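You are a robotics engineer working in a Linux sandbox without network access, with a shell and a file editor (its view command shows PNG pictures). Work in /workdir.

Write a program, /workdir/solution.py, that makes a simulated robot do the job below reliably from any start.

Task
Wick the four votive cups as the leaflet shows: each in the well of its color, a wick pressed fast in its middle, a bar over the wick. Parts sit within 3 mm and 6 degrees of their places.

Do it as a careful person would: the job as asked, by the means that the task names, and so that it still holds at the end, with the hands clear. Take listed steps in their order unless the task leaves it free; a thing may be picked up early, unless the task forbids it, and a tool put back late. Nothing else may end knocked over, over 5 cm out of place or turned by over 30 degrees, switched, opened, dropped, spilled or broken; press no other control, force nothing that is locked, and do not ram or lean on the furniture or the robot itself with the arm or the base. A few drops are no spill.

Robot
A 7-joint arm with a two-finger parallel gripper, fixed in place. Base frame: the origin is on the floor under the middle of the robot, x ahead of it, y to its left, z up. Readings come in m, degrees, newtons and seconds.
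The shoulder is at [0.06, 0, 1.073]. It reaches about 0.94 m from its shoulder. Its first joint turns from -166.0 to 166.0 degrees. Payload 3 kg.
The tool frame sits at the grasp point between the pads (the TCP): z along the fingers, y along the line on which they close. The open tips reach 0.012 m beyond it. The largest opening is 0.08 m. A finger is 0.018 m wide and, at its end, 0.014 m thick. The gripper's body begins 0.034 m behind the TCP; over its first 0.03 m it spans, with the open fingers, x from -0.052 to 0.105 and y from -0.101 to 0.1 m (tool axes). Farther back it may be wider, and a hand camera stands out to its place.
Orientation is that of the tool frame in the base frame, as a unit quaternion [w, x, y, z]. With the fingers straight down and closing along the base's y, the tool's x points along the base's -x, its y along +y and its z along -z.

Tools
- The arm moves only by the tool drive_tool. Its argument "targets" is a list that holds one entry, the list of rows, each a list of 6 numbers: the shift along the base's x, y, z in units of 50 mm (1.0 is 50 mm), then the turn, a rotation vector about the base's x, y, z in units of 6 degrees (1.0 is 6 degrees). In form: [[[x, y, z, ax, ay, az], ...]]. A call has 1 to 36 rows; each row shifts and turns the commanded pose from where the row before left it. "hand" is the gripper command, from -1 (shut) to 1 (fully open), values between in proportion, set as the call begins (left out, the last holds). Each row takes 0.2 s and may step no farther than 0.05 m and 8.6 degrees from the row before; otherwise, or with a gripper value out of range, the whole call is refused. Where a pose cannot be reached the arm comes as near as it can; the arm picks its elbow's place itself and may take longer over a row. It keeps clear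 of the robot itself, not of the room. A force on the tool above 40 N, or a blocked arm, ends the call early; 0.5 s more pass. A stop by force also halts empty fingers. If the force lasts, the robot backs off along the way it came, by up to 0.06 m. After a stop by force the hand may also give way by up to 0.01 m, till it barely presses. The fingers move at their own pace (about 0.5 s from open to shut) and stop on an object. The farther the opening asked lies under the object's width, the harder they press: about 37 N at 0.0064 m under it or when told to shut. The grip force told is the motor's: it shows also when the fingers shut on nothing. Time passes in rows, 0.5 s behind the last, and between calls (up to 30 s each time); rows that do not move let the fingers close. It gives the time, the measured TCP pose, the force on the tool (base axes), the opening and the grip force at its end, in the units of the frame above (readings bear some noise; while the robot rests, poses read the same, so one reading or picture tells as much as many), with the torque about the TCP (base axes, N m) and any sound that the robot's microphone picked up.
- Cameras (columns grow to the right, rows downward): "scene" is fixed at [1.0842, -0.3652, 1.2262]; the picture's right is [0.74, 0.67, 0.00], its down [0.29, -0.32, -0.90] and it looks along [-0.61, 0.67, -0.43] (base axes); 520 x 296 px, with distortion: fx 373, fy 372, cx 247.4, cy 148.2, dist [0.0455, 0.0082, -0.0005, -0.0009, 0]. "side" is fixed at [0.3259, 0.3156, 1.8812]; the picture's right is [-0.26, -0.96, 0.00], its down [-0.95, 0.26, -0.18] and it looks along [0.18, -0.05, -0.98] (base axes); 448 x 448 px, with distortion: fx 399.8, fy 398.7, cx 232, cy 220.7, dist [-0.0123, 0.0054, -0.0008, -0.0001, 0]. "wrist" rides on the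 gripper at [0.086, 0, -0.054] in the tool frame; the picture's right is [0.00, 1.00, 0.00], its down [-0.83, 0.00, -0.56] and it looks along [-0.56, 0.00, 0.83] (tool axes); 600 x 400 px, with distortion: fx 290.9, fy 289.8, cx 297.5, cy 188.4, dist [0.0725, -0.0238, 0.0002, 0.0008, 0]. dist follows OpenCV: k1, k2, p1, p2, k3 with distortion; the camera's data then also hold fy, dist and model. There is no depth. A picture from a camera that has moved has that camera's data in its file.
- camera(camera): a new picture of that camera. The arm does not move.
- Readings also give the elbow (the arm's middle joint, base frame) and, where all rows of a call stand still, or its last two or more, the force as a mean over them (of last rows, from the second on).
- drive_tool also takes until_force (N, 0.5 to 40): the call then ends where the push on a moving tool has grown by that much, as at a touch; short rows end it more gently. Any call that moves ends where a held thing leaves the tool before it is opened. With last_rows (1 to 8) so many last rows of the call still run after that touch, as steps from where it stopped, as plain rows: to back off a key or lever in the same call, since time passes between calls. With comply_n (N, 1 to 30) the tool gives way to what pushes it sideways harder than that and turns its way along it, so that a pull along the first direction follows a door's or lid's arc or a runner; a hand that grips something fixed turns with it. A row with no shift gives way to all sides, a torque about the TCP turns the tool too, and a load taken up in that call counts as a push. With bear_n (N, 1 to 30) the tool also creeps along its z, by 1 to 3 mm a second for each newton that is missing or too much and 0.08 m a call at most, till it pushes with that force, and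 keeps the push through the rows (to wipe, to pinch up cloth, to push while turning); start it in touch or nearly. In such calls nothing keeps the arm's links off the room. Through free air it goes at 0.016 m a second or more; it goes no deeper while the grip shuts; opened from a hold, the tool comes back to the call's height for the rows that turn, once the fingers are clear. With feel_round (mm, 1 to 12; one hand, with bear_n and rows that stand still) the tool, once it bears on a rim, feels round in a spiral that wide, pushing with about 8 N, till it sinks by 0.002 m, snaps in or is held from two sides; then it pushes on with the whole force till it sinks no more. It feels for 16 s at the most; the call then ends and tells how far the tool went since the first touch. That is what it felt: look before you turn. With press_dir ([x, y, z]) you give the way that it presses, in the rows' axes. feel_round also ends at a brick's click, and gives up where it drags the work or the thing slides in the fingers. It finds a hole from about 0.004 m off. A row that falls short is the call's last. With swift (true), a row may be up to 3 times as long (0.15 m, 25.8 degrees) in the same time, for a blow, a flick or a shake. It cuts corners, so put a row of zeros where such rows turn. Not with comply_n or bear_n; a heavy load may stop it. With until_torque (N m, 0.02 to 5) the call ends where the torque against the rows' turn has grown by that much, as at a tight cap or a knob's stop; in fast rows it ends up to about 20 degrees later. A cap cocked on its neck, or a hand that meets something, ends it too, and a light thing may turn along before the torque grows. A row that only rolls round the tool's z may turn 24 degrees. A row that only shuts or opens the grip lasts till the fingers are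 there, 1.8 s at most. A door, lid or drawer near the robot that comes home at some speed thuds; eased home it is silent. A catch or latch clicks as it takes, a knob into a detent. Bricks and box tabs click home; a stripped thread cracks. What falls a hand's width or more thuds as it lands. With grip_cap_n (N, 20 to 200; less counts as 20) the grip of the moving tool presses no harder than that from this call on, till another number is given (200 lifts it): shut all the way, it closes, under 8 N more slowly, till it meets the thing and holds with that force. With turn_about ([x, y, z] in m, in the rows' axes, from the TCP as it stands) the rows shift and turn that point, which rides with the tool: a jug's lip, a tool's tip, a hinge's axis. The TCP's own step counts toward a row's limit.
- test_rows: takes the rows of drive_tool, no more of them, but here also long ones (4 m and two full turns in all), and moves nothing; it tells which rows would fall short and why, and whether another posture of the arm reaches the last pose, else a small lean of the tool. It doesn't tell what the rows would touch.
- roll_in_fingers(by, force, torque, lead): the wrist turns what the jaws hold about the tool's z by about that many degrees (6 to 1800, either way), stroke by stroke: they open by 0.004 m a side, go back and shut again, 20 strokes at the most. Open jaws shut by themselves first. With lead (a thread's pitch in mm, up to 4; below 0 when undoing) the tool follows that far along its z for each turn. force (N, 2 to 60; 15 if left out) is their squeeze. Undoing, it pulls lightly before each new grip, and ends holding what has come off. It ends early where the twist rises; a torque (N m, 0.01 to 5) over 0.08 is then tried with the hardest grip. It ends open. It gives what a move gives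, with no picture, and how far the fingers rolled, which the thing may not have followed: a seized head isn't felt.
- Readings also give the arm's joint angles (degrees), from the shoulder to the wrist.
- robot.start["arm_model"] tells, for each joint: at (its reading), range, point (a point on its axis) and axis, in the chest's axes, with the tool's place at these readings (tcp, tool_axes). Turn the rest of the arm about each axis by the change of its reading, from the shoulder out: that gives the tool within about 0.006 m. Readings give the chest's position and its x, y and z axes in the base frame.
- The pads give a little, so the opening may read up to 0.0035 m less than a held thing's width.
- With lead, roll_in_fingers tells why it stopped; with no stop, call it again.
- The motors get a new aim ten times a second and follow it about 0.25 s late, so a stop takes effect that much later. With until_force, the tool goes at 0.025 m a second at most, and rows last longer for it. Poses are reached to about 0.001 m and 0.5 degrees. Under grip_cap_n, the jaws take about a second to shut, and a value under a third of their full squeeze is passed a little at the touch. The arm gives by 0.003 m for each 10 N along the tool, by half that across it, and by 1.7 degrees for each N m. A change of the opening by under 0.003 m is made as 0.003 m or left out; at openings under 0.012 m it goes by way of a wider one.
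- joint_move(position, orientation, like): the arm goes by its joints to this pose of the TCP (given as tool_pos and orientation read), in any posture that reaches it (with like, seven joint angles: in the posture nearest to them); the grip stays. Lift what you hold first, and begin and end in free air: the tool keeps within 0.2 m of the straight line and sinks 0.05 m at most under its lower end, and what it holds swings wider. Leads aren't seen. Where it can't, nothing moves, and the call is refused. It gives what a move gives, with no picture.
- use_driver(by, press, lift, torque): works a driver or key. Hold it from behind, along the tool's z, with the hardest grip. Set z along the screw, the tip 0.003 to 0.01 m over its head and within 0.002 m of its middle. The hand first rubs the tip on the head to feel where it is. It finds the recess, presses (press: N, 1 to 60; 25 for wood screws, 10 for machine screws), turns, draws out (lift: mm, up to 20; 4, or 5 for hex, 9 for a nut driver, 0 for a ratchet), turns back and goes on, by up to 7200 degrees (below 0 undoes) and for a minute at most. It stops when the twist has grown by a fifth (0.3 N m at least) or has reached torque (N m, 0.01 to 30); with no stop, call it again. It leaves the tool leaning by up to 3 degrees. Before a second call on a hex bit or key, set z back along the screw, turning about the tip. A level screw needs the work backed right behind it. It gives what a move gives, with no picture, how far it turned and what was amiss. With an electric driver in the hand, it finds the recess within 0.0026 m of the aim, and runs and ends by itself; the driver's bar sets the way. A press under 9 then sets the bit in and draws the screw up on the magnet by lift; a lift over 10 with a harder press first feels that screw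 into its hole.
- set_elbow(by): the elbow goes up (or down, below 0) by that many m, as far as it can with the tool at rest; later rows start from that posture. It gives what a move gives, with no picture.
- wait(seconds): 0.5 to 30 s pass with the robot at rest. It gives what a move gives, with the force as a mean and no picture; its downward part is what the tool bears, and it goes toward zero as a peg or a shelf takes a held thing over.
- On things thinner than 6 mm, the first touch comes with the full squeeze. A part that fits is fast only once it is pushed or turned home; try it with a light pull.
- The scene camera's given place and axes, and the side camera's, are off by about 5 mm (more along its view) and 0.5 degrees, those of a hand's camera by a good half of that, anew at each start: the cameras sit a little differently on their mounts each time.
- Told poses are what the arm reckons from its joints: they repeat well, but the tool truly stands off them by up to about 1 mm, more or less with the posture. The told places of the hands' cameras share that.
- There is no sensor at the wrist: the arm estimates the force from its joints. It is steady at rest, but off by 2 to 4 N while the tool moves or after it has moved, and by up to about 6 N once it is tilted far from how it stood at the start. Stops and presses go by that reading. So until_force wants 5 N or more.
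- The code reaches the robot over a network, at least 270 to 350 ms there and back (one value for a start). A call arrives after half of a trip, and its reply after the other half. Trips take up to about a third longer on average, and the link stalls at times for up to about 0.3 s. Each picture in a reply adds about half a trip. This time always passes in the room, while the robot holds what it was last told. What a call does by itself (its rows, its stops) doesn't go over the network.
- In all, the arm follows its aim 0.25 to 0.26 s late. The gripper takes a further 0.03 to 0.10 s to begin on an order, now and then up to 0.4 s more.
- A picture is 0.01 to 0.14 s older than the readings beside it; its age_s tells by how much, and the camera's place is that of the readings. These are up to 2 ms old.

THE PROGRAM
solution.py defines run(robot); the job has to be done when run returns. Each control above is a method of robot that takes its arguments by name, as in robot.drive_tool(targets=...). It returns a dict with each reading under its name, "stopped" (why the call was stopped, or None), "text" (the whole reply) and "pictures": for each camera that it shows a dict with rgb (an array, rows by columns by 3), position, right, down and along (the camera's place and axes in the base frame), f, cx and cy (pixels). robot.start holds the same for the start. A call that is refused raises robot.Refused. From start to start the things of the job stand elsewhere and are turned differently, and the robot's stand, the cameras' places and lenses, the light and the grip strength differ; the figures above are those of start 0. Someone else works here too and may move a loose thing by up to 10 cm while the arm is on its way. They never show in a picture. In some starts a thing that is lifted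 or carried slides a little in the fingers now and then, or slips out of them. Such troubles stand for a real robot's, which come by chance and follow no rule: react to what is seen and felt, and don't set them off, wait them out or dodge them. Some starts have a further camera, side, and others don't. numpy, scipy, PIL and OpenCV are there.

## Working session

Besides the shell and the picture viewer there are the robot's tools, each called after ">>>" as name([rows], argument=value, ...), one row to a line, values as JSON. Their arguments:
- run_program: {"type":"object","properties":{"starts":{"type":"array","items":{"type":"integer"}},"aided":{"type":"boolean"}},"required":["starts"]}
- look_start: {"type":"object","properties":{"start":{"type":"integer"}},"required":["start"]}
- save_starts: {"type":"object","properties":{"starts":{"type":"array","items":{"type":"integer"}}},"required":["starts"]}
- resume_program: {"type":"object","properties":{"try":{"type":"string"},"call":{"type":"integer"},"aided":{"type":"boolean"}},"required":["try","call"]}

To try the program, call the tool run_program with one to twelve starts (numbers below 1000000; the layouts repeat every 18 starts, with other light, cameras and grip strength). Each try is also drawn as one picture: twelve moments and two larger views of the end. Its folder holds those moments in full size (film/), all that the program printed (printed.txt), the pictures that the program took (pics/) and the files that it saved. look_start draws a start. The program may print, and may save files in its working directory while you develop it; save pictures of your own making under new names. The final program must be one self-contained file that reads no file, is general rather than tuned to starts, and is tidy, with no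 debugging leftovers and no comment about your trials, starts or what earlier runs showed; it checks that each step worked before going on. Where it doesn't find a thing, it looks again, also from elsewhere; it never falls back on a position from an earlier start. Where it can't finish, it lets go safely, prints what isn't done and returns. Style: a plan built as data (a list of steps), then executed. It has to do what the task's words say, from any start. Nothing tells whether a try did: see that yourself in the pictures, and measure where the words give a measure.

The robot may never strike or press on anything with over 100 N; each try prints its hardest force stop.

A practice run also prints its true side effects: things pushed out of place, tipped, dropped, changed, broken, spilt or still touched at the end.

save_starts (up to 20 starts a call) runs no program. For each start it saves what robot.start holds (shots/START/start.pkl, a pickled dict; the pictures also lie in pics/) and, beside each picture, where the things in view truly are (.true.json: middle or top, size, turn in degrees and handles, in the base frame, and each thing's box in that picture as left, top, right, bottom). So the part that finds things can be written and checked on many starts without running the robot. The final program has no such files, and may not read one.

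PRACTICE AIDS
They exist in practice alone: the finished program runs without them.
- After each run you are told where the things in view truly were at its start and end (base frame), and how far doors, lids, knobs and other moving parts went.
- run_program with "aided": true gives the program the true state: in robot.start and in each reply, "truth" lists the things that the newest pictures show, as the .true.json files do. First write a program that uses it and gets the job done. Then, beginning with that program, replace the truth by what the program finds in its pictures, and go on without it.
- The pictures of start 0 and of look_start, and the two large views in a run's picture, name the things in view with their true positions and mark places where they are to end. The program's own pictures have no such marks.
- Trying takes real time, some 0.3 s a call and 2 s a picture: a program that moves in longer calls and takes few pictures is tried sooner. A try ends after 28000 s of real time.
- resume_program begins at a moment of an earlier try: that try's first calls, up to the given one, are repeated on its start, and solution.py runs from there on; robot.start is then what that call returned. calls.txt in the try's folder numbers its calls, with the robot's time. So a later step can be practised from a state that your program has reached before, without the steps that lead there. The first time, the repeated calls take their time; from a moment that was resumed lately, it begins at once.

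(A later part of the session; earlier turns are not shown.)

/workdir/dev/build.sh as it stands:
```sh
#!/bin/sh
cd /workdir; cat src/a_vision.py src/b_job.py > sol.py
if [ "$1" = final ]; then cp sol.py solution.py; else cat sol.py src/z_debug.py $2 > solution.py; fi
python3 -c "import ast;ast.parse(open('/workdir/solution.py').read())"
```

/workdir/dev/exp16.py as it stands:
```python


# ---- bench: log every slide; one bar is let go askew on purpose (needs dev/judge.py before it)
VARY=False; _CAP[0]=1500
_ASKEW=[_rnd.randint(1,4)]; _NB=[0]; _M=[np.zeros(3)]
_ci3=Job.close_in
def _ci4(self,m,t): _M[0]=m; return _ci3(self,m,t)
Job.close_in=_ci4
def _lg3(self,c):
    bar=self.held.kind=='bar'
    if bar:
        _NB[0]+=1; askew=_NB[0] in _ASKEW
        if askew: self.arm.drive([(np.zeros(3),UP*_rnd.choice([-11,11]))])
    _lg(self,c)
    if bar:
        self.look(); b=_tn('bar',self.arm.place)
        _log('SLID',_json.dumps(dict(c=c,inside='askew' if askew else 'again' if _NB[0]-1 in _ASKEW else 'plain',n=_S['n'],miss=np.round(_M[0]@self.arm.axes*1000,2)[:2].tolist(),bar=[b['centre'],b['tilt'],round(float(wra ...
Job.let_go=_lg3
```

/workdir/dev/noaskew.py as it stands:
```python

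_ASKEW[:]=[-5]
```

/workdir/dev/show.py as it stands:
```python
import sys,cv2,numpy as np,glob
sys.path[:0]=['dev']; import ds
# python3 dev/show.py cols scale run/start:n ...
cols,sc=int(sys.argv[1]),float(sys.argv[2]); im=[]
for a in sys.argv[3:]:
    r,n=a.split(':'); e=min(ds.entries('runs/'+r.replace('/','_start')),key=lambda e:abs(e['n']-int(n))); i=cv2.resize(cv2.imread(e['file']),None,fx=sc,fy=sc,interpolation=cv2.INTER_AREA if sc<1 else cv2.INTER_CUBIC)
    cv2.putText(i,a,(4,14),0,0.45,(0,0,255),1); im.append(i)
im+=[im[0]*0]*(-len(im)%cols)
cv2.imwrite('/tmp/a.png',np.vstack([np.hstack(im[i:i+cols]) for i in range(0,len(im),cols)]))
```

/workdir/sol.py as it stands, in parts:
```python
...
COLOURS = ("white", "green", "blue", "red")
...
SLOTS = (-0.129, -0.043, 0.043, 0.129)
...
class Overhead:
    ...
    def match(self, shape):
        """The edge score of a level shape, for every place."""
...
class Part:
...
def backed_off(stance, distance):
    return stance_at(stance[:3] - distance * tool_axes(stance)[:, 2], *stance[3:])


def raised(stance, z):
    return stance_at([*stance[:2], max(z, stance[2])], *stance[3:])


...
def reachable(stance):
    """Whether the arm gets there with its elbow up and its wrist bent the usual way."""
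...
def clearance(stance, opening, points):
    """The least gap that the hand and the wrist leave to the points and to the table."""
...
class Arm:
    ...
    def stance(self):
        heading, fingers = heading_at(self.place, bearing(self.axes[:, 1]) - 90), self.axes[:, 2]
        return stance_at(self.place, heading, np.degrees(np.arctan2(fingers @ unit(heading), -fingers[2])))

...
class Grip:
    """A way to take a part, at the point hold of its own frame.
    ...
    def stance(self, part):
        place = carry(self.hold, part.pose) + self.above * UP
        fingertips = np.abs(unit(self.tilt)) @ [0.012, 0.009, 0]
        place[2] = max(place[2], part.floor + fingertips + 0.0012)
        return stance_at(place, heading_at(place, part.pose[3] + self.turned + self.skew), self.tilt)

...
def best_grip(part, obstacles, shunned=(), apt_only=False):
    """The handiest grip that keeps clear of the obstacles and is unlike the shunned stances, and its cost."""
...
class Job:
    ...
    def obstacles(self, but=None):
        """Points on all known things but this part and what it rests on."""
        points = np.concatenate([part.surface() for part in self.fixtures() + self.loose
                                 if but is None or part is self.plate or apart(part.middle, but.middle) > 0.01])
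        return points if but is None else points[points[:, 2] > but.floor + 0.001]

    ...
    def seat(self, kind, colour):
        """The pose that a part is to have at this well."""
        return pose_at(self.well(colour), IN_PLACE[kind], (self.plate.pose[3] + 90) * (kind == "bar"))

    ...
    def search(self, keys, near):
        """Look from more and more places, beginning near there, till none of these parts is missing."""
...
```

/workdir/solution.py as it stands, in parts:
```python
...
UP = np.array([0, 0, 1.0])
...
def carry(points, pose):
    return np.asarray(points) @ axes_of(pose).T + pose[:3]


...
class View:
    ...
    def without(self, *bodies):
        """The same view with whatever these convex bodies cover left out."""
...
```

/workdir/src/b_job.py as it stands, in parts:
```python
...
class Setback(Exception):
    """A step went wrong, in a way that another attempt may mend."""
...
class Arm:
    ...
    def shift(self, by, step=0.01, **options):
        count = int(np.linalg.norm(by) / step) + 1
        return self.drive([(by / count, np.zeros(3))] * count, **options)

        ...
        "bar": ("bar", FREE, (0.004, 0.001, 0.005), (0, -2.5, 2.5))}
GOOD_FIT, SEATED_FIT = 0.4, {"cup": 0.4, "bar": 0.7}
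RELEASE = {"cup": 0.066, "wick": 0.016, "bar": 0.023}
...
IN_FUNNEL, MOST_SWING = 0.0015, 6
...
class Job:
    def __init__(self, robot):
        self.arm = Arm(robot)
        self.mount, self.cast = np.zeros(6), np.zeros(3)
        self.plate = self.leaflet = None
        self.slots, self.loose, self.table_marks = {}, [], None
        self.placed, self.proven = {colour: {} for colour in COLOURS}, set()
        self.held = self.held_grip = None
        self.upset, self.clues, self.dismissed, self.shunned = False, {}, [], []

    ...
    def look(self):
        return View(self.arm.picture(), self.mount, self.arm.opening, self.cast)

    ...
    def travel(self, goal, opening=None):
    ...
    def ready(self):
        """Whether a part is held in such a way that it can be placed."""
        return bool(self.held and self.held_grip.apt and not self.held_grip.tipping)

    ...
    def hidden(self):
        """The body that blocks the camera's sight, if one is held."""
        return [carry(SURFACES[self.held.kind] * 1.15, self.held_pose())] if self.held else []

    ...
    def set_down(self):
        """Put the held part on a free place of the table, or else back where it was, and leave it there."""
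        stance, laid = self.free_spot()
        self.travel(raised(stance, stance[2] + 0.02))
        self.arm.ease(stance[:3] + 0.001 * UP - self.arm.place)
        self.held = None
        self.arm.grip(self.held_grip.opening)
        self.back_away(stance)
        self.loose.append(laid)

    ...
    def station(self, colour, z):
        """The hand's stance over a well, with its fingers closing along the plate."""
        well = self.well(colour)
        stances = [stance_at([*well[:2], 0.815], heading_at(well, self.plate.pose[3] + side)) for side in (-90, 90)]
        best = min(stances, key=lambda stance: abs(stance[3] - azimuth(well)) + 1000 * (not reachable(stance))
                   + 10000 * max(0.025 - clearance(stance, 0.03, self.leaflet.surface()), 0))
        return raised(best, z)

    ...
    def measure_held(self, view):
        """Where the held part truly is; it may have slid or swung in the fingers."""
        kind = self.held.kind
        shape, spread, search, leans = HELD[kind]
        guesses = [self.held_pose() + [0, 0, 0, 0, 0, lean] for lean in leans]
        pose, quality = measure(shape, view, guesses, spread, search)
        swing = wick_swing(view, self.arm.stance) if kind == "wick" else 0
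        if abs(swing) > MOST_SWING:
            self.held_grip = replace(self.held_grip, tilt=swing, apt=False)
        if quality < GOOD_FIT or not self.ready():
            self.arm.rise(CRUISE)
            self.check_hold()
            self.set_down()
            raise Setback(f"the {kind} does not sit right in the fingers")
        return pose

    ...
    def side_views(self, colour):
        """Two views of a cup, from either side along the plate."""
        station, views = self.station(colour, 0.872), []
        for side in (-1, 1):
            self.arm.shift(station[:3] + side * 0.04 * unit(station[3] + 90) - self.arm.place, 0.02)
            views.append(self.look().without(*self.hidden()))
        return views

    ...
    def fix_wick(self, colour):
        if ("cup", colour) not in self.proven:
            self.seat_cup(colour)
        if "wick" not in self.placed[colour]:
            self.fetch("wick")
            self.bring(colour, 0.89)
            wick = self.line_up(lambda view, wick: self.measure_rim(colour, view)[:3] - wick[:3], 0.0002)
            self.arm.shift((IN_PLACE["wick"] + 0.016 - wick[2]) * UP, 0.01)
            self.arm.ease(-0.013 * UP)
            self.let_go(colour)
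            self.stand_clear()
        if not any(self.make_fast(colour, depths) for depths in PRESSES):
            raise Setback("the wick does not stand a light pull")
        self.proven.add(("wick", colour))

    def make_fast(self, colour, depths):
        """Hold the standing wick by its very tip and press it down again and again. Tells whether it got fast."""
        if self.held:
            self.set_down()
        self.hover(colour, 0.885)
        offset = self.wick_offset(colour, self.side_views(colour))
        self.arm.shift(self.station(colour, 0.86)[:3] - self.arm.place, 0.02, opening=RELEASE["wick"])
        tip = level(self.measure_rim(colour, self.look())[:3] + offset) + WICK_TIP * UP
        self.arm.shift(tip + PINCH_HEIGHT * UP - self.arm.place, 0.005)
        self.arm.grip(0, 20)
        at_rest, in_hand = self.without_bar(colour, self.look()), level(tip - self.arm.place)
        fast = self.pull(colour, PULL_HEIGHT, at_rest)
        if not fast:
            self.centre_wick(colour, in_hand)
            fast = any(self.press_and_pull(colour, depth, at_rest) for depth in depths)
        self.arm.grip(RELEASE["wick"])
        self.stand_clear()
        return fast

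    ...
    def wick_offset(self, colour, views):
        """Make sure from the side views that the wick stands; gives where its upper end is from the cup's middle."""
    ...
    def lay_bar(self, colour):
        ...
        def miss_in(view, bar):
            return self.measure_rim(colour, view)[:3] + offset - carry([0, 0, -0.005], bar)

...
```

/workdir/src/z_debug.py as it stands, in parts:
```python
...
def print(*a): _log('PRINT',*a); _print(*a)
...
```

```bash
cd /workdir && grep -n "PRINT" runs/064_start343/out.txt; awk '/> seat_cup blue/{f=1} f{print} /> seat_cup red/{exit}' runs/064_start343/out.txt | cut -c1-200 | head -90
```

```text
94: 258.1 #128 PRINT blue cup: the cup does not go into its well
102: 278.2 #138 PRINT blue cup: the cup does not sit right in the fingers
120: 326.2 #163 PRINT blue cup: the cup does not sit right in the fingers
231: 555.1 #300 PRINT wick in the blue cup: the wick slipped out of the fingers
479: 949.4 #568 PRINT All four cups are wicked.
 214.7 #108 > seat_cup blue
 214.7 #108   > approach <cup blue [-0.0401  0.6092  0.792   0.    ] l0 p0 s0.96 m0> <g 100+0 t0+0 h(0, 0, -0.012) w0.056>
 218.7 #110     m cup q0.78 d [-0.2  0.2 -0.1  0.   0.  -0.1] tool [-1.  -0.8 88.2] err [-1.1 -1.1 -0.1] tilt 0
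 221.4 #112     m cup q0.73 d [-0.   0.  -0.1  0.   0.1  0. ] tool [ 0.2 -0.4 23.6] err [-1.1 -1.1 -0.1] tilt 0
 226.7 #115     m cup q0.73 d [ 0.1 -0.2 -0.1  0.   0.2  0. ] tool [ -0.5  -0.6 -12.6] err [-1.  -1.3 -0.1] tilt 0
 226.7 #115   < approach -> True
 230.3 #117   = pick_up <cup blue [-0.04    0.6097  0.792   0.    ] l0 p0 s0.96 m0> <g 100+0 t0+0 h(0, 0, -0.012) w0.056> -> True
 236.7 #120   m plate q0.91 d [-0.   0.3  0.   0.   0.   0. ] tool [-12.8 -43.2 104.2] err [-0.9  0.   0.3] tilt 0
 239.0 #121   > line_up  0.0002
 239.0 #122     m held cup q0.42 d [ 2.6 -2.2 -6.4  0.   0.  -0.1] tool [ 3.9 -0.2 -5.4] err [ 1.4 -2.4 10.9] tilt 1
 239.0 #122     m plate q0.77 d [-0.1  0.   0.1  0.   0.   0. ] tool [-11.3 -42.9  54. ] err [-1.   0.   0.4] tilt 0
 240.8 #123     miss [-3.    0.37] False
 240.8 #124     m held cup q0.49 d [ 2.  -2.4 -6.2  0.  -0.5 -0.1] tool [ 3.4 -0.2 -6. ] err [ 1.4 -1.3 11.4] tilt 2
 240.8 #124     m plate q0.86 d [ 0.1 -0.3  0.1 -0.   0.   0. ] tool [ -9.3 -43.3  53.8] err [-1.  -0.2  0.5] tilt 0
 242.5 #125     miss [-0.87 -0.25] False
 242.5 #126     m held cup q0.40 d [ 1.9 -2.5 -6.3  0.  -0.1  0.1] tool [ 3.5 -0.2 -5.9] err [ 1.2 -2.3 11.4] tilt 2
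 242.5 #126     m plate q0.83 d [ 0.   0.1  0.  -0.   0.   0. ] tool [ -9.2 -43.3  53.8] err [-0.9 -0.2  0.5] tilt 0
 242.5 #126     miss [-0.39 -0.15] True
 242.5 #126   < line_up -> [ 0.2052  0.4377  0.8204  0.     -0.0608  0.0684]
 244.5 #127   STOP stopped in row 3: the force on the tool changed by as much as was asked; the commanded pose now lies on the row's line, as far along as the tool got [] [0.203, 0.4402, 0.8112] [0.4,
 258.1 #128   STOP stopped in row 2: it sank and bears again, or is held from two sides; the commanded pose is now the measured one [] [0.203, 0.4359, 0.8114] [-0.7, 0.3, 1.0] 0.0546 [52.4, 16.7, 16.4
 258.1 #128   = feel_in 10 4 -> None
 258.1 #128 PRINT blue cup: the cup does not go into its well
 260.3 #129 > seat_cup blue
 262.7 #131   m plate q0.91 d [-0.2  0.3 -0.1  0.   0.   0. ] tool [-12.1 -43.3 104.3] err [-1.1  0.1  0.4] tilt 0
 265.1 #132   > line_up  0.0002
 265.1 #133     m held cup q0.38 d [ 2.3 -2.  -6.9  0.   0.5 -0.3] tool [ 3.3 -0.2 -5.4] err [ 1.  -1.7 10.4] tilt 1
 267.8 #134     > set_down
 267.8 #134       = free_spot -> ([-0.0059  0.6265  0.78   96.6865  0.    ],<cup blue [-0.0059  0.6265  0.792  -3.3135] l0 p0 s0.90 m0>)
 274.2 #136       STOP stopped in row 2: the force on the tool changed by as much as was asked; the commanded pose now lies on the row's line, as far along as the tool got [] [-0.0054, 0.6267, 0.7984]
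 278.2 #138 PRINT blue cup: the cup does not sit right in the fingers
 279.8 #139 > seat_cup blue
 279.8 #139   > approach <cup blue [-0.0059  0.6265  0.792  -3.3135] l0 p0 s0.90 m0> <g 100+0 t0+0 h(0, 0, -0.012) w0.056>
 281.6 #141     m cup q0.84 d [-0.3  0.3 -0.1  0.   0.  -0.1] tool [ 0.6 -1.2 88.2] err [-0.8 -1.3 -0.1] tilt 0
 284.4 #143     m cup q0.72 d [ 0.1  0.1 -0.2  0.   0.1  0. ] tool [ 0.1 -0.6 22.5] err [-0.7 -1.2 -0.2] tilt 0
 289.5 #146     m cup q0.68 d [-0.1 -0.3 -0.1  0.  -0.   0. ] tool [  0.2  -1.  -12.2] err [-0.8 -1.6 -0.1] tilt 0
 289.5 #146   < approach -> True
 293.2 #148   = pick_up <cup blue [-0.0058  0.6254  0.792   0.    ] l0 p0 s0.96 m0> <g 100+0 t0+0 h(0, 0, -0.012) w0.056> -> True
 299.4 #151   m plate q0.91 d [ 0.2 -0.4 -0.   0.   0.   0. ] tool [-11.2 -43.8 104.4] err [-0.9 -0.3  0.4] tilt 0
 301.7 #152   > line_up  0.0002
 301.7 #153     m held cup q0.43 d [-2.2  1.8 -6.9  0.  -0.4  0. ] tool [-2.4 -0.3 -5.3] err [ 4.5 -3.4  3.3] tilt 16
 301.7 #153     m plate q0.84 d [ 0.   0.4  0.2 -0.   0.   0. ] tool [-12.1 -43.3  57.5] err [-0.9  0.   0.5] tilt 0
 303.5 #154     miss [ 1.88 -0.18] False
 303.5 #155     m held cup q0.39 d [-2.3  1.8 -6.7  0.  -0.9  0.3] tool [-2.7 -0.3 -5.2] err [ 3.7 -3.6  3.4] tilt 16
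 306.2 #156     > set_down
 306.2 #156       = free_spot -> ([-0.0059  0.6265  0.78   99.9949  0.    ],<cup blue [-0.0059  0.6265  0.792  -0.0051] l0 p0 s0.90 m0>)
 315.7 #159       = regroup -> None
 322.4 #161       STOP stopped in row 3: the force on the tool changed by as much as was asked; the commanded pose now lies on the row's line, as far along as the tool got [] [-0.0063, 0.6283, 0.8026]
 326.2 #163 PRINT blue cup: the cup does not sit right in the fingers
 327.9 #164 > seat_cup blue
 327.9 #164   > approach <cup blue [-0.0059  0.6265  0.792  -0.0051] l0 p0 s0.90 m0> <g 100+0 t0+0 h(0, 0, -0.012) w0.056>
 329.7 #166     m cup q0.82 d [-0.1  0.1 -0.2  0.  -0.  -0.1] tool [-9.3  0.1 87.8] err [-1.2 -1.5 -0.2] tilt 0
 332.5 #168     m cup q0.74 d [-0.1  0.2 -0.1  0.   0.1  0. ] tool [-0.4 -0.5 23. ] err [-1.3 -1.2 -0.1] tilt 0
 337.6 #171     m cup q0.71 d [ 0.1 -0.1 -0.1  0.   0.2  0.1] tool [  0.8  -0.6 -11.8] err [-1.2 -1.4 -0.1] tilt 0
 337.6 #171   < approach -> True
 341.1 #173   = pick_up <cup blue [-0.0082  0.6356  0.792   0.    ] l0 p0 s0.96 m0> <g 100+0 t0+0 h(0, 0, -0.012) w0.056> -> True
 347.2 #176   m plate q0.92 d [-0.2 -0.1  0.1  0.   0.   0. ] tool [-11.4 -43.5 104.4] err [-1.2 -0.1  0.6] tilt 0
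 349.5 #177   > line_up  0.0002
 349.5 #178     m held cup q0.79 d [-0.2 -0.3 -0.5  0.  -0.   0.2] tool [  0.2  -0.1 -11.4] err [ 0.  -0.8 -1.2] tilt 1
 349.5 #178     m plate q0.79 d [ 0.7  0.1 -0.1  0.   0.   0. ] tool [-11.  -43.6  53.8] err [-0.5  0.   0.5] tilt 0
 351.2 #179     miss [ 0.63 -0.47] False
 351.2 #180     m held cup q0.74 d [-0.1 -0.4 -0.4  0.  -0.   0.4] tool [  0.5  -0.1 -11.6] err [ 0.1 -0.9 -0.9] tilt 1
 351.2 #180     m plate q0.80 d [-0.  0. -0. -0.  0.  0.] tool [-11.  -43.6  54. ] err [-0.5  0.1  0.5] tilt 0
 351.2 #180     miss [ 0.51 -0.57] True
 351.2 #180   < line_up -> [ 0.2051  0.4381  0.8261  0.     -0.0272  0.3744]
 354.5 #181   STOP stopped in row 9: the force on the tool changed by as much as was asked; the commanded pose now lies on the row's line, as far along as the tool got [] [0.2054, 0.4386, 0.7925] [0.2
 358.1 #183   > check_seat cup blue
 360.5 #185     m plate q0.95 d [-0.5 -0.2 -0.2 -0.   0.   0. ] tool [-11.1 -43.2 125.6] err [-0.9 -0.2  0.3] tilt 0
 360.5 #185     m cup q0.86 d [ 0.4  0.3 -0.1  0.   0.2  0.3] tool [ 0.8 -0.6 82. ] err [-0.6 -0.7 -0.1] tilt 0
 360.5 #185   < check_seat -> ()
 360.5 #185 > seat_cup red
```

```bash
cd /workdir; python3 dev/show.py 2 1 064/346:480 064/346:484; grep -h "m held cup" runs/05[6-9]_*/out.txt runs/06[0-4]_*/out.txt | sed 's/.*q\([0-9.]*\) d.*err \[\(.*\)\] tilt \(.*\)/\1 \2 \3/' | python3 -c "
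import sys,numpy as np
A=np.array([l.split() for l in sys.stdin if len(l.split())==5],float); bad=(np.abs(A[:,3])>3)|(A[:,4]>4)
print(len(A),'good q',np.percentile(A[~bad,0],[0,0.5,1,5,50])); print('bad',A[bad])"
for k in wick bar; do grep -h -A40 "> line_up" runs/05[6-9]_*/out.txt runs/06[0-4]_*/out.txt | awk '/> line_up/{f=1} /< line_up|> set_down/{f=0} f' | grep "m $k q" | sed 's/.*q\([0-9.]*\) d.*err \[\(.*\)\] tilt \(.*\)/\1 \2 \3/' | python3 -c "
import sys,numpy as np
A=np.array([l.split() for l in sys.stdin if len(l.split())==5],float); bad=(np.abs(A[:,3])>3)|(A[:,4]>4)
print('$k',len(A),'good q',np.percentile(A[~bad,0],[0,0.5,1,5,50])); print('bad',A[bad][:20])"; done; grep -n "calibrate\|leaflet" runs/064_start346/out.txt | head -3; grep -h "leaflet" shots/4/pics/*.true.json | head -2
```

```text
587 good q [0.43    0.67895 0.7     0.73    0.8    ]
bad [[  0.37  -0.7    2.6  -18.8   25.  ]
 [  0.42   1.4   -2.4   10.9    1.  ]
 [  0.49   1.4   -1.3   11.4    2.  ]
 [  0.4    1.2   -2.3   11.4    2.  ]
 [  0.38   1.    -1.7   10.4    1.  ]
 [  0.43   4.5   -3.4    3.3   16.  ]
 [  0.39   3.7   -3.6    3.4   16.  ]]
wick 643 good q [0.44 0.48 0.49 0.54 0.67]
bad [[  0.57  -0.1   -0.2   -3.1    0.  ]
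 [  0.73   0.3    1.2   -5.3    0.  ]
 [  0.72   0.     1.3   -4.8    0.  ]
 [  0.74   0.3    0.1   -3.1    0.  ]
 [  0.94   0.1   -2.3    5.3    0.  ]
 [  0.93   0.1   -2.9    5.3    0.  ]
 [  0.68   2.     0.5   -4.1    0.  ]
 [  0.67   0.9   -0.2   -3.3    0.  ]
 [  0.41 -13.5    0.3    0.2   19.  ]
 [  0.71   0.6    0.2   -3.7    1.  ]
 [  0.64   0.5    1.9   -3.7    0.  ]
 [  0.73   0.5    1.8   -3.2    1.  ]
 [  0.71  -0.2    0.9   -3.1    1.  ]
 [  0.65   0.4    1.7   -3.4    1.  ]
 [  0.74   0.3    2.2   -4.     0.  ]
 [  0.73   0.8    1.1   -3.2    0.  ]
 [  0.46  -1.2    1.4   -4.1    1.  ]
 [  0.45  -1.1    1.2   -5.     1.  ]
 [  0.45  -0.8    0.4   -3.6    1.  ]
 [  0.6    1.3    0.    -3.2    0.  ]]
bar 1082 good q [0.51    0.73365 0.7673  0.82    0.95   ]
bad [[ 0.99  0.9  -1.4  -2.5   5.  ]
 [ 0.56 -0.6  -2.   -5.3   0.  ]
 [ 0.76 -1.2  -0.2  -1.5   5.  ]
 [ 0.74 -1.   -0.9  -1.5   5.  ]
 [ 0.75 -0.8  -0.5  -1.4   5.  ]
 [ 0.76 -1.5  -1.1  -1.5   5.  ]
 [ 0.74 -1.   -2.2  -1.1   5.  ]
 [ 0.73 -1.1   0.4  -2.2   5.  ]]
10:  43.8 #20   calibrate 8 ([-0.0009  0.0002  0.0004 -0.0006  0.0751 -0.2093],[0.0119 0.6537 0.76   0.727  0.     0.    ],0.9238)
```

View /tmp/a.png

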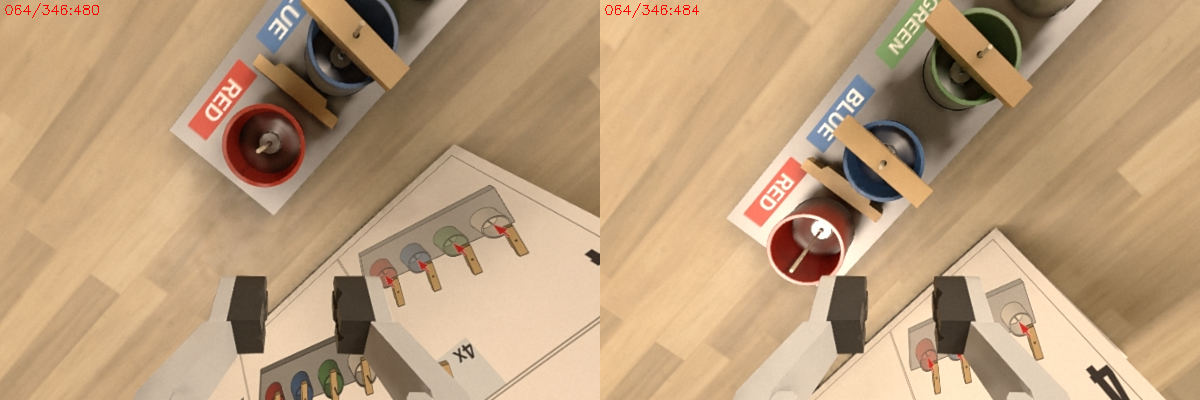

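```bash
cd /workdir && cat > dev/t71.py <<'E'
import sys,numpy as np,itertools
sys.path[:0]=['.']; import sol
from sol import *
np.set_printoptions(precision=4,suppress=True)
class R: start={}
def scene(plate,leaf,bars):
    j=Job(R); j.plate=Part('plate',np.array(plate,float)); j.leaflet=Part('leaflet',np.array(leaf,float)); j.slots=dict(zip(COLOURS,SLOTS))
    for i,c in enumerate(COLOURS):
        for k in ('cup','wick','bar')[:2+(i<bars)]: j.placed[c][k]=Part(k,j.seat(k,c))
    return j
if __name__=='__main__':
    j=scene([0.0119,0.6537,0.76,0.727,0,0],[-0.048,0.7885,0.74,0,0,0],3)
    p=Part('bar',np.array([0.1029,0.659,0.7681,93.95,90,0])); ob=j.obstacles(p); print(best_grip(p,ob))
    out=[]
    for turned,skew,along,tilt,above,op in itertools.product((0,180),(0,-20,20),(0,-.012,.012,-.024,.024,-.03,.03,-.034,.034),(0,15,-15,30,-30,36,-36,42,-42,48,-48,54,-54),(0,.004,.008,.012),(.04,.028)):
        g=Grip(turned,tilt,(along,0,-.007),op,.016,0,skew=skew,above=above); s=g.stance(p)
        way=[backed_off(s,d) for d in (0,.03,.06,.1)]+[raised(s,s[2]+.03)]
        near=ob[np.linalg.norm(ob-s[:3],axis=1)<0.42]; gap=clearance(s,op,near)
        if gap>0.002: out.append((round(min(clearance(w,op,near) for w in way)*1000,1),turned,skew,along,tilt,above,op,[int(reachable(w)) for w in way]))
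    out.sort(key=lambda o:-o[0]); print(len(out))
    for o in out[:12]: print(o)
    print('reachable')
    for o in [o for o in out if all(o[-1])][:25]: print(o)
E
python3 dev/t71.py; grep -h -B3 "held thing left\|slipped" runs/05[5-9]_*/out.txt runs/06[0-4]_*/out.txt | wc -l
python3 - <<'E'
import glob,re
for f in sorted(glob.glob('/workdir/runs/05[4-9]_*/out.txt')+glob.glob('/workdir/runs/06*/out.txt')):
    L=open(f).read().split('JOB END')[0].splitlines(); t0=None
    for l in L:
        m=re.match(r'\s*([\d.]+) #(\d+)',l)
        if not m: continue
        t=float(m[1])
        if '= pick_up' in l: t0=t; kind=re.search(r'<(\w+)',l)[1]
        if 'held thing left' in l and t0: print(f.split('/')[-2],kind,round(t-t0,1),re.findall(r'\[[-\d., ]+\]',l)[0])
E
```

```text
(None, inf)
83
(5.9, 180, 0, -0.034, -54, 0.012, 0.028, [0, 0, 0, 0, 0])
(5.7, 180, 0, -0.034, -48, 0.012, 0.028, [0, 0, 0, 0, 0])
(5.1, 180, 0, -0.034, -42, 0.012, 0.028, [0, 0, 0, 0, 0])
(4.9, 0, 0, -0.034, 30, 0.012, 0.028, [0, 0, 0, 0, 0])
(4.9, 180, 0, -0.034, -30, 0.012, 0.028, [0, 0, 0, 0, 0])
(4.9, 180, 0, -0.034, -36, 0, 0.028, [0, 0, 0, 0, 0])
(4.9, 180, 0, -0.034, -36, 0.004, 0.028, [0, 0, 0, 0, 0])
(4.9, 180, 0, -0.034, -36, 0.008, 0.028, [0, 0, 0, 0, 0])
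(4.7, 0, 0, -0.034, 30, 0, 0.028, [0, 0, 0, 0, 0])
(4.7, 0, 0, -0.034, 30, 0.004, 0.028, [0, 0, 0, 0, 0])
(4.7, 0, 0, -0.034, 30, 0.008, 0.028, [0, 0, 0, 0, 0])
(4.7, 0, 0, -0.034, 36, 0.012, 0.028, [0, 0, 0, 0, 0])
reachable
477
054_start142 wick 1.5 [0.3361, 0.5743, 0.8727]
054_start146 bar 5.9 [0.501, 0.5407, 0.8569]
054_start149 bar 2.5 [0.4726, 0.7636, 0.8929]
054_start150 wick 1.2 [0.0064, 0.5074, 0.8416]
056_start213 cup 1.5 [-0.0307, 0.7323, 0.8207]
056_start215 wick 4.7 [0.3171, 0.5755, 0.8868]
056_start222 bar 1.8 [0.4795, 0.4772, 0.8032]
057_start229 wick 1.2 [0.6298, 0.2713, 0.8437]
057_start229 bar 4.7 [0.184, 0.5876, 0.7814]
057_start229 bar 1.7 [0.6859, 0.388, 0.7983]
057_start230 wick 44.5 [0.1392, 0.5026, 0.9356]
057_start235 cup 2.6 [0.072, 0.5487, 0.8528]
057_start235 wick 3.3 [0.5114, 0.3714, 0.8473]
057_start235 bar 1.5 [0.6955, 0.3503, 0.7995]
057_start235 bar 2.5 [0.5087, 0.1721, 0.7905]
058_start246 bar 2.0 [0.3688, 0.6453, 0.799]
058_start247 bar 3.0 [0.6065, 0.3916, 0.7999]
058_start247 bar 7.8 [0.6138, 0.2912, 0.7803]
059_start254 wick 3.3 [0.5374, 0.4467, 0.8471]
059_start255 bar 2.0 [0.4479, 0.3066, 0.7989]
060_start254 cup 1.7 [0.1207, 0.695, 0.8194]
060_start261 wick 17.4 [0.5967, 0.4343, 0.8857]
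062_start322 bar 332.2 [0.2976, 0.6662, 0.8205]
064_start343 wick 4.8 [0.342, 0.4, 0.8469]
064_start346 bar 10.3 [0.0952, 0.6663, 0.8726]
064_start351 bar 2.5 [0.5595, 0.504, 0.8188]
064_start351 bar 2.6 [0.413, 0.3853, 0.8061]
064_start351 bar 2.3 [0.4095, 0.3233, 0.8003]
```

```bash
cd /workdir && cp src/b_job.py dev/b_job_v14.py && python3 - <<'E'
p='/workdir/src/b_job.py'; s=open(p).read()
def rep(a,b):
    global s
    assert s.count(a)==1,(s.count(a),a); s=s.replace(a,b)
rep('''GOOD_FIT, SEATED_FIT = 0.4, {"cup": 0.4, "bar": 0.7}''','''GOOD_FIT, HELD_FIT, SEATED_FIT = 0.4, {"cup": 0.55, "wick": 0.4, "bar": 0.55}, {"cup": 0.4, "bar": 0.7}''')
rep('''        self.placed, self.proven = {colour: {} for colour in COLOURS}, set()
''','''        self.placed, self.proven, self.wick_offsets = {colour: {} for colour in COLOURS}, set(), {}
''')
rep('''        if abs(swing) > MOST_SWING:
            self.held_grip = replace(self.held_grip, tilt=swing, apt=False)
        if quality < GOOD_FIT or not self.ready():
''','''        if quality < HELD_FIT[kind] or abs(swing) > MOST_SWING:
            self.held_grip = replace(self.held_grip, tilt=swing, apt=False)
''')
rep('''        self.travel(raised(stance, stance[2] + 0.02))
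''','''        self.travel(raised(stance, stance[2] + 0.03))
''')
rep('''        """Two views of a cup, from either side along the plate."""''','''        """Two views of a cup, from either side along the plate. The hand has to be empty."""''')
rep('''            views.append(self.look().without(*self.hidden()))
''','''            views.append(self.look())
''')
rep('''            raise Setback("the wick does not stand a light pull")
''','''            raise Setback("the wick does not stand a light pull")
        self.wick_offsets[colour] = self.wick_offset(colour, self.side_views(colour))
''')
rep('''[:3] + offset - carry([0, 0, -0.005], bar)''','''[:3] + self.wick_offsets[colour] - carry([0, 0, -0.005], bar)''')
rep('''            offset = self.wick_offset(colour, self.side_views(colour))
            self.arm.shift(self.station(colour, 0.872)[:3] - self.arm.place, 0.02, rest=0)
            self.arm.shift(-0.014 * UP, 0.006)
''','''            self.arm.shift(self.station(colour, 0.858)[:3] - self.arm.place, 0.006)
''')
open(p,'w').write(s)
E
sh dev/build.sh final; awk 'length>120' solution.py | wc -l; diff dev/final_v14.py solution.py
python3 - <<'E'
# how well does the offset seen with an empty hand after the bar (or before) agree: sanity on logged offsets
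import glob,re,numpy as np
A=[]
for f in sorted(glob.glob('/workdir/runs/064_*/out.txt')):
    for l in open(f):
        m=re.search(r'< wick_offset -> \[(.*)\]',l)
        if m: A.append(np.array(m[1].split(),float)[:2]*1000)
A=np.array(A); print(len(A),np.percentile(np.linalg.norm(A,axis=1),[50,90,99,100]))
E
sh dev/build.sh x "dev/judge.py dev/exp16.py dev/noaskew.py"
```

```text
0
1012c1012
< GOOD_FIT, SEATED_FIT = 0.4, {"cup": 0.4, "bar": 0.7}
---
> GOOD_FIT, HELD_FIT, SEATED_FIT = 0.4, {"cup": 0.55, "wick": 0.4, "bar": 0.55}, {"cup": 0.4, "bar": 0.7}
1033c1033
<         self.placed, self.proven = {colour: {} for colour in COLOURS}, set()
---
>         self.placed, self.proven, self.wick_offsets = {colour: {} for colour in COLOURS}, set(), {}
1395c1395
<         self.travel(raised(stance, stance[2] + 0.02))
---
>         self.travel(raised(stance, stance[2] + 0.03))
1451c1451
<         if abs(swing) > MOST_SWING:
---
>         if quality < HELD_FIT[kind] or abs(swing) > MOST_SWING:
1453d1452
<         if quality < GOOD_FIT or not self.ready():
1499c1498
<         """Two views of a cup, from either side along the plate."""
---
>         """Two views of a cup, from either side along the plate. The hand has to be empty."""
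1503c1502
<             views.append(self.look().without(*self.hidden()))
---
>             views.append(self.look())
1623a1623
>         self.wick_offsets[colour] = self.wick_offset(colour, self.side_views(colour))
1694c1694
<             return self.measure_rim(colour, view)[:3] + offset - carry([0, 0, -0.005], bar)
---
>             return self.measure_rim(colour, view)[:3] + self.wick_offsets[colour] - carry([0, 0, -0.005], bar)
1702,1704c1702
<             offset = self.wick_offset(colour, self.side_views(colour))
<             self.arm.shift(self.station(colour, 0.872)[:3] - self.arm.place, 0.02, rest=0)
<             self.arm.shift(-0.014 * UP, 0.006)
---
>             self.arm.shift(self.station(colour, 0.858)[:3] - self.arm.place, 0.006)
203 [0.5        1.00399005 1.43178211 1.80277564]
```

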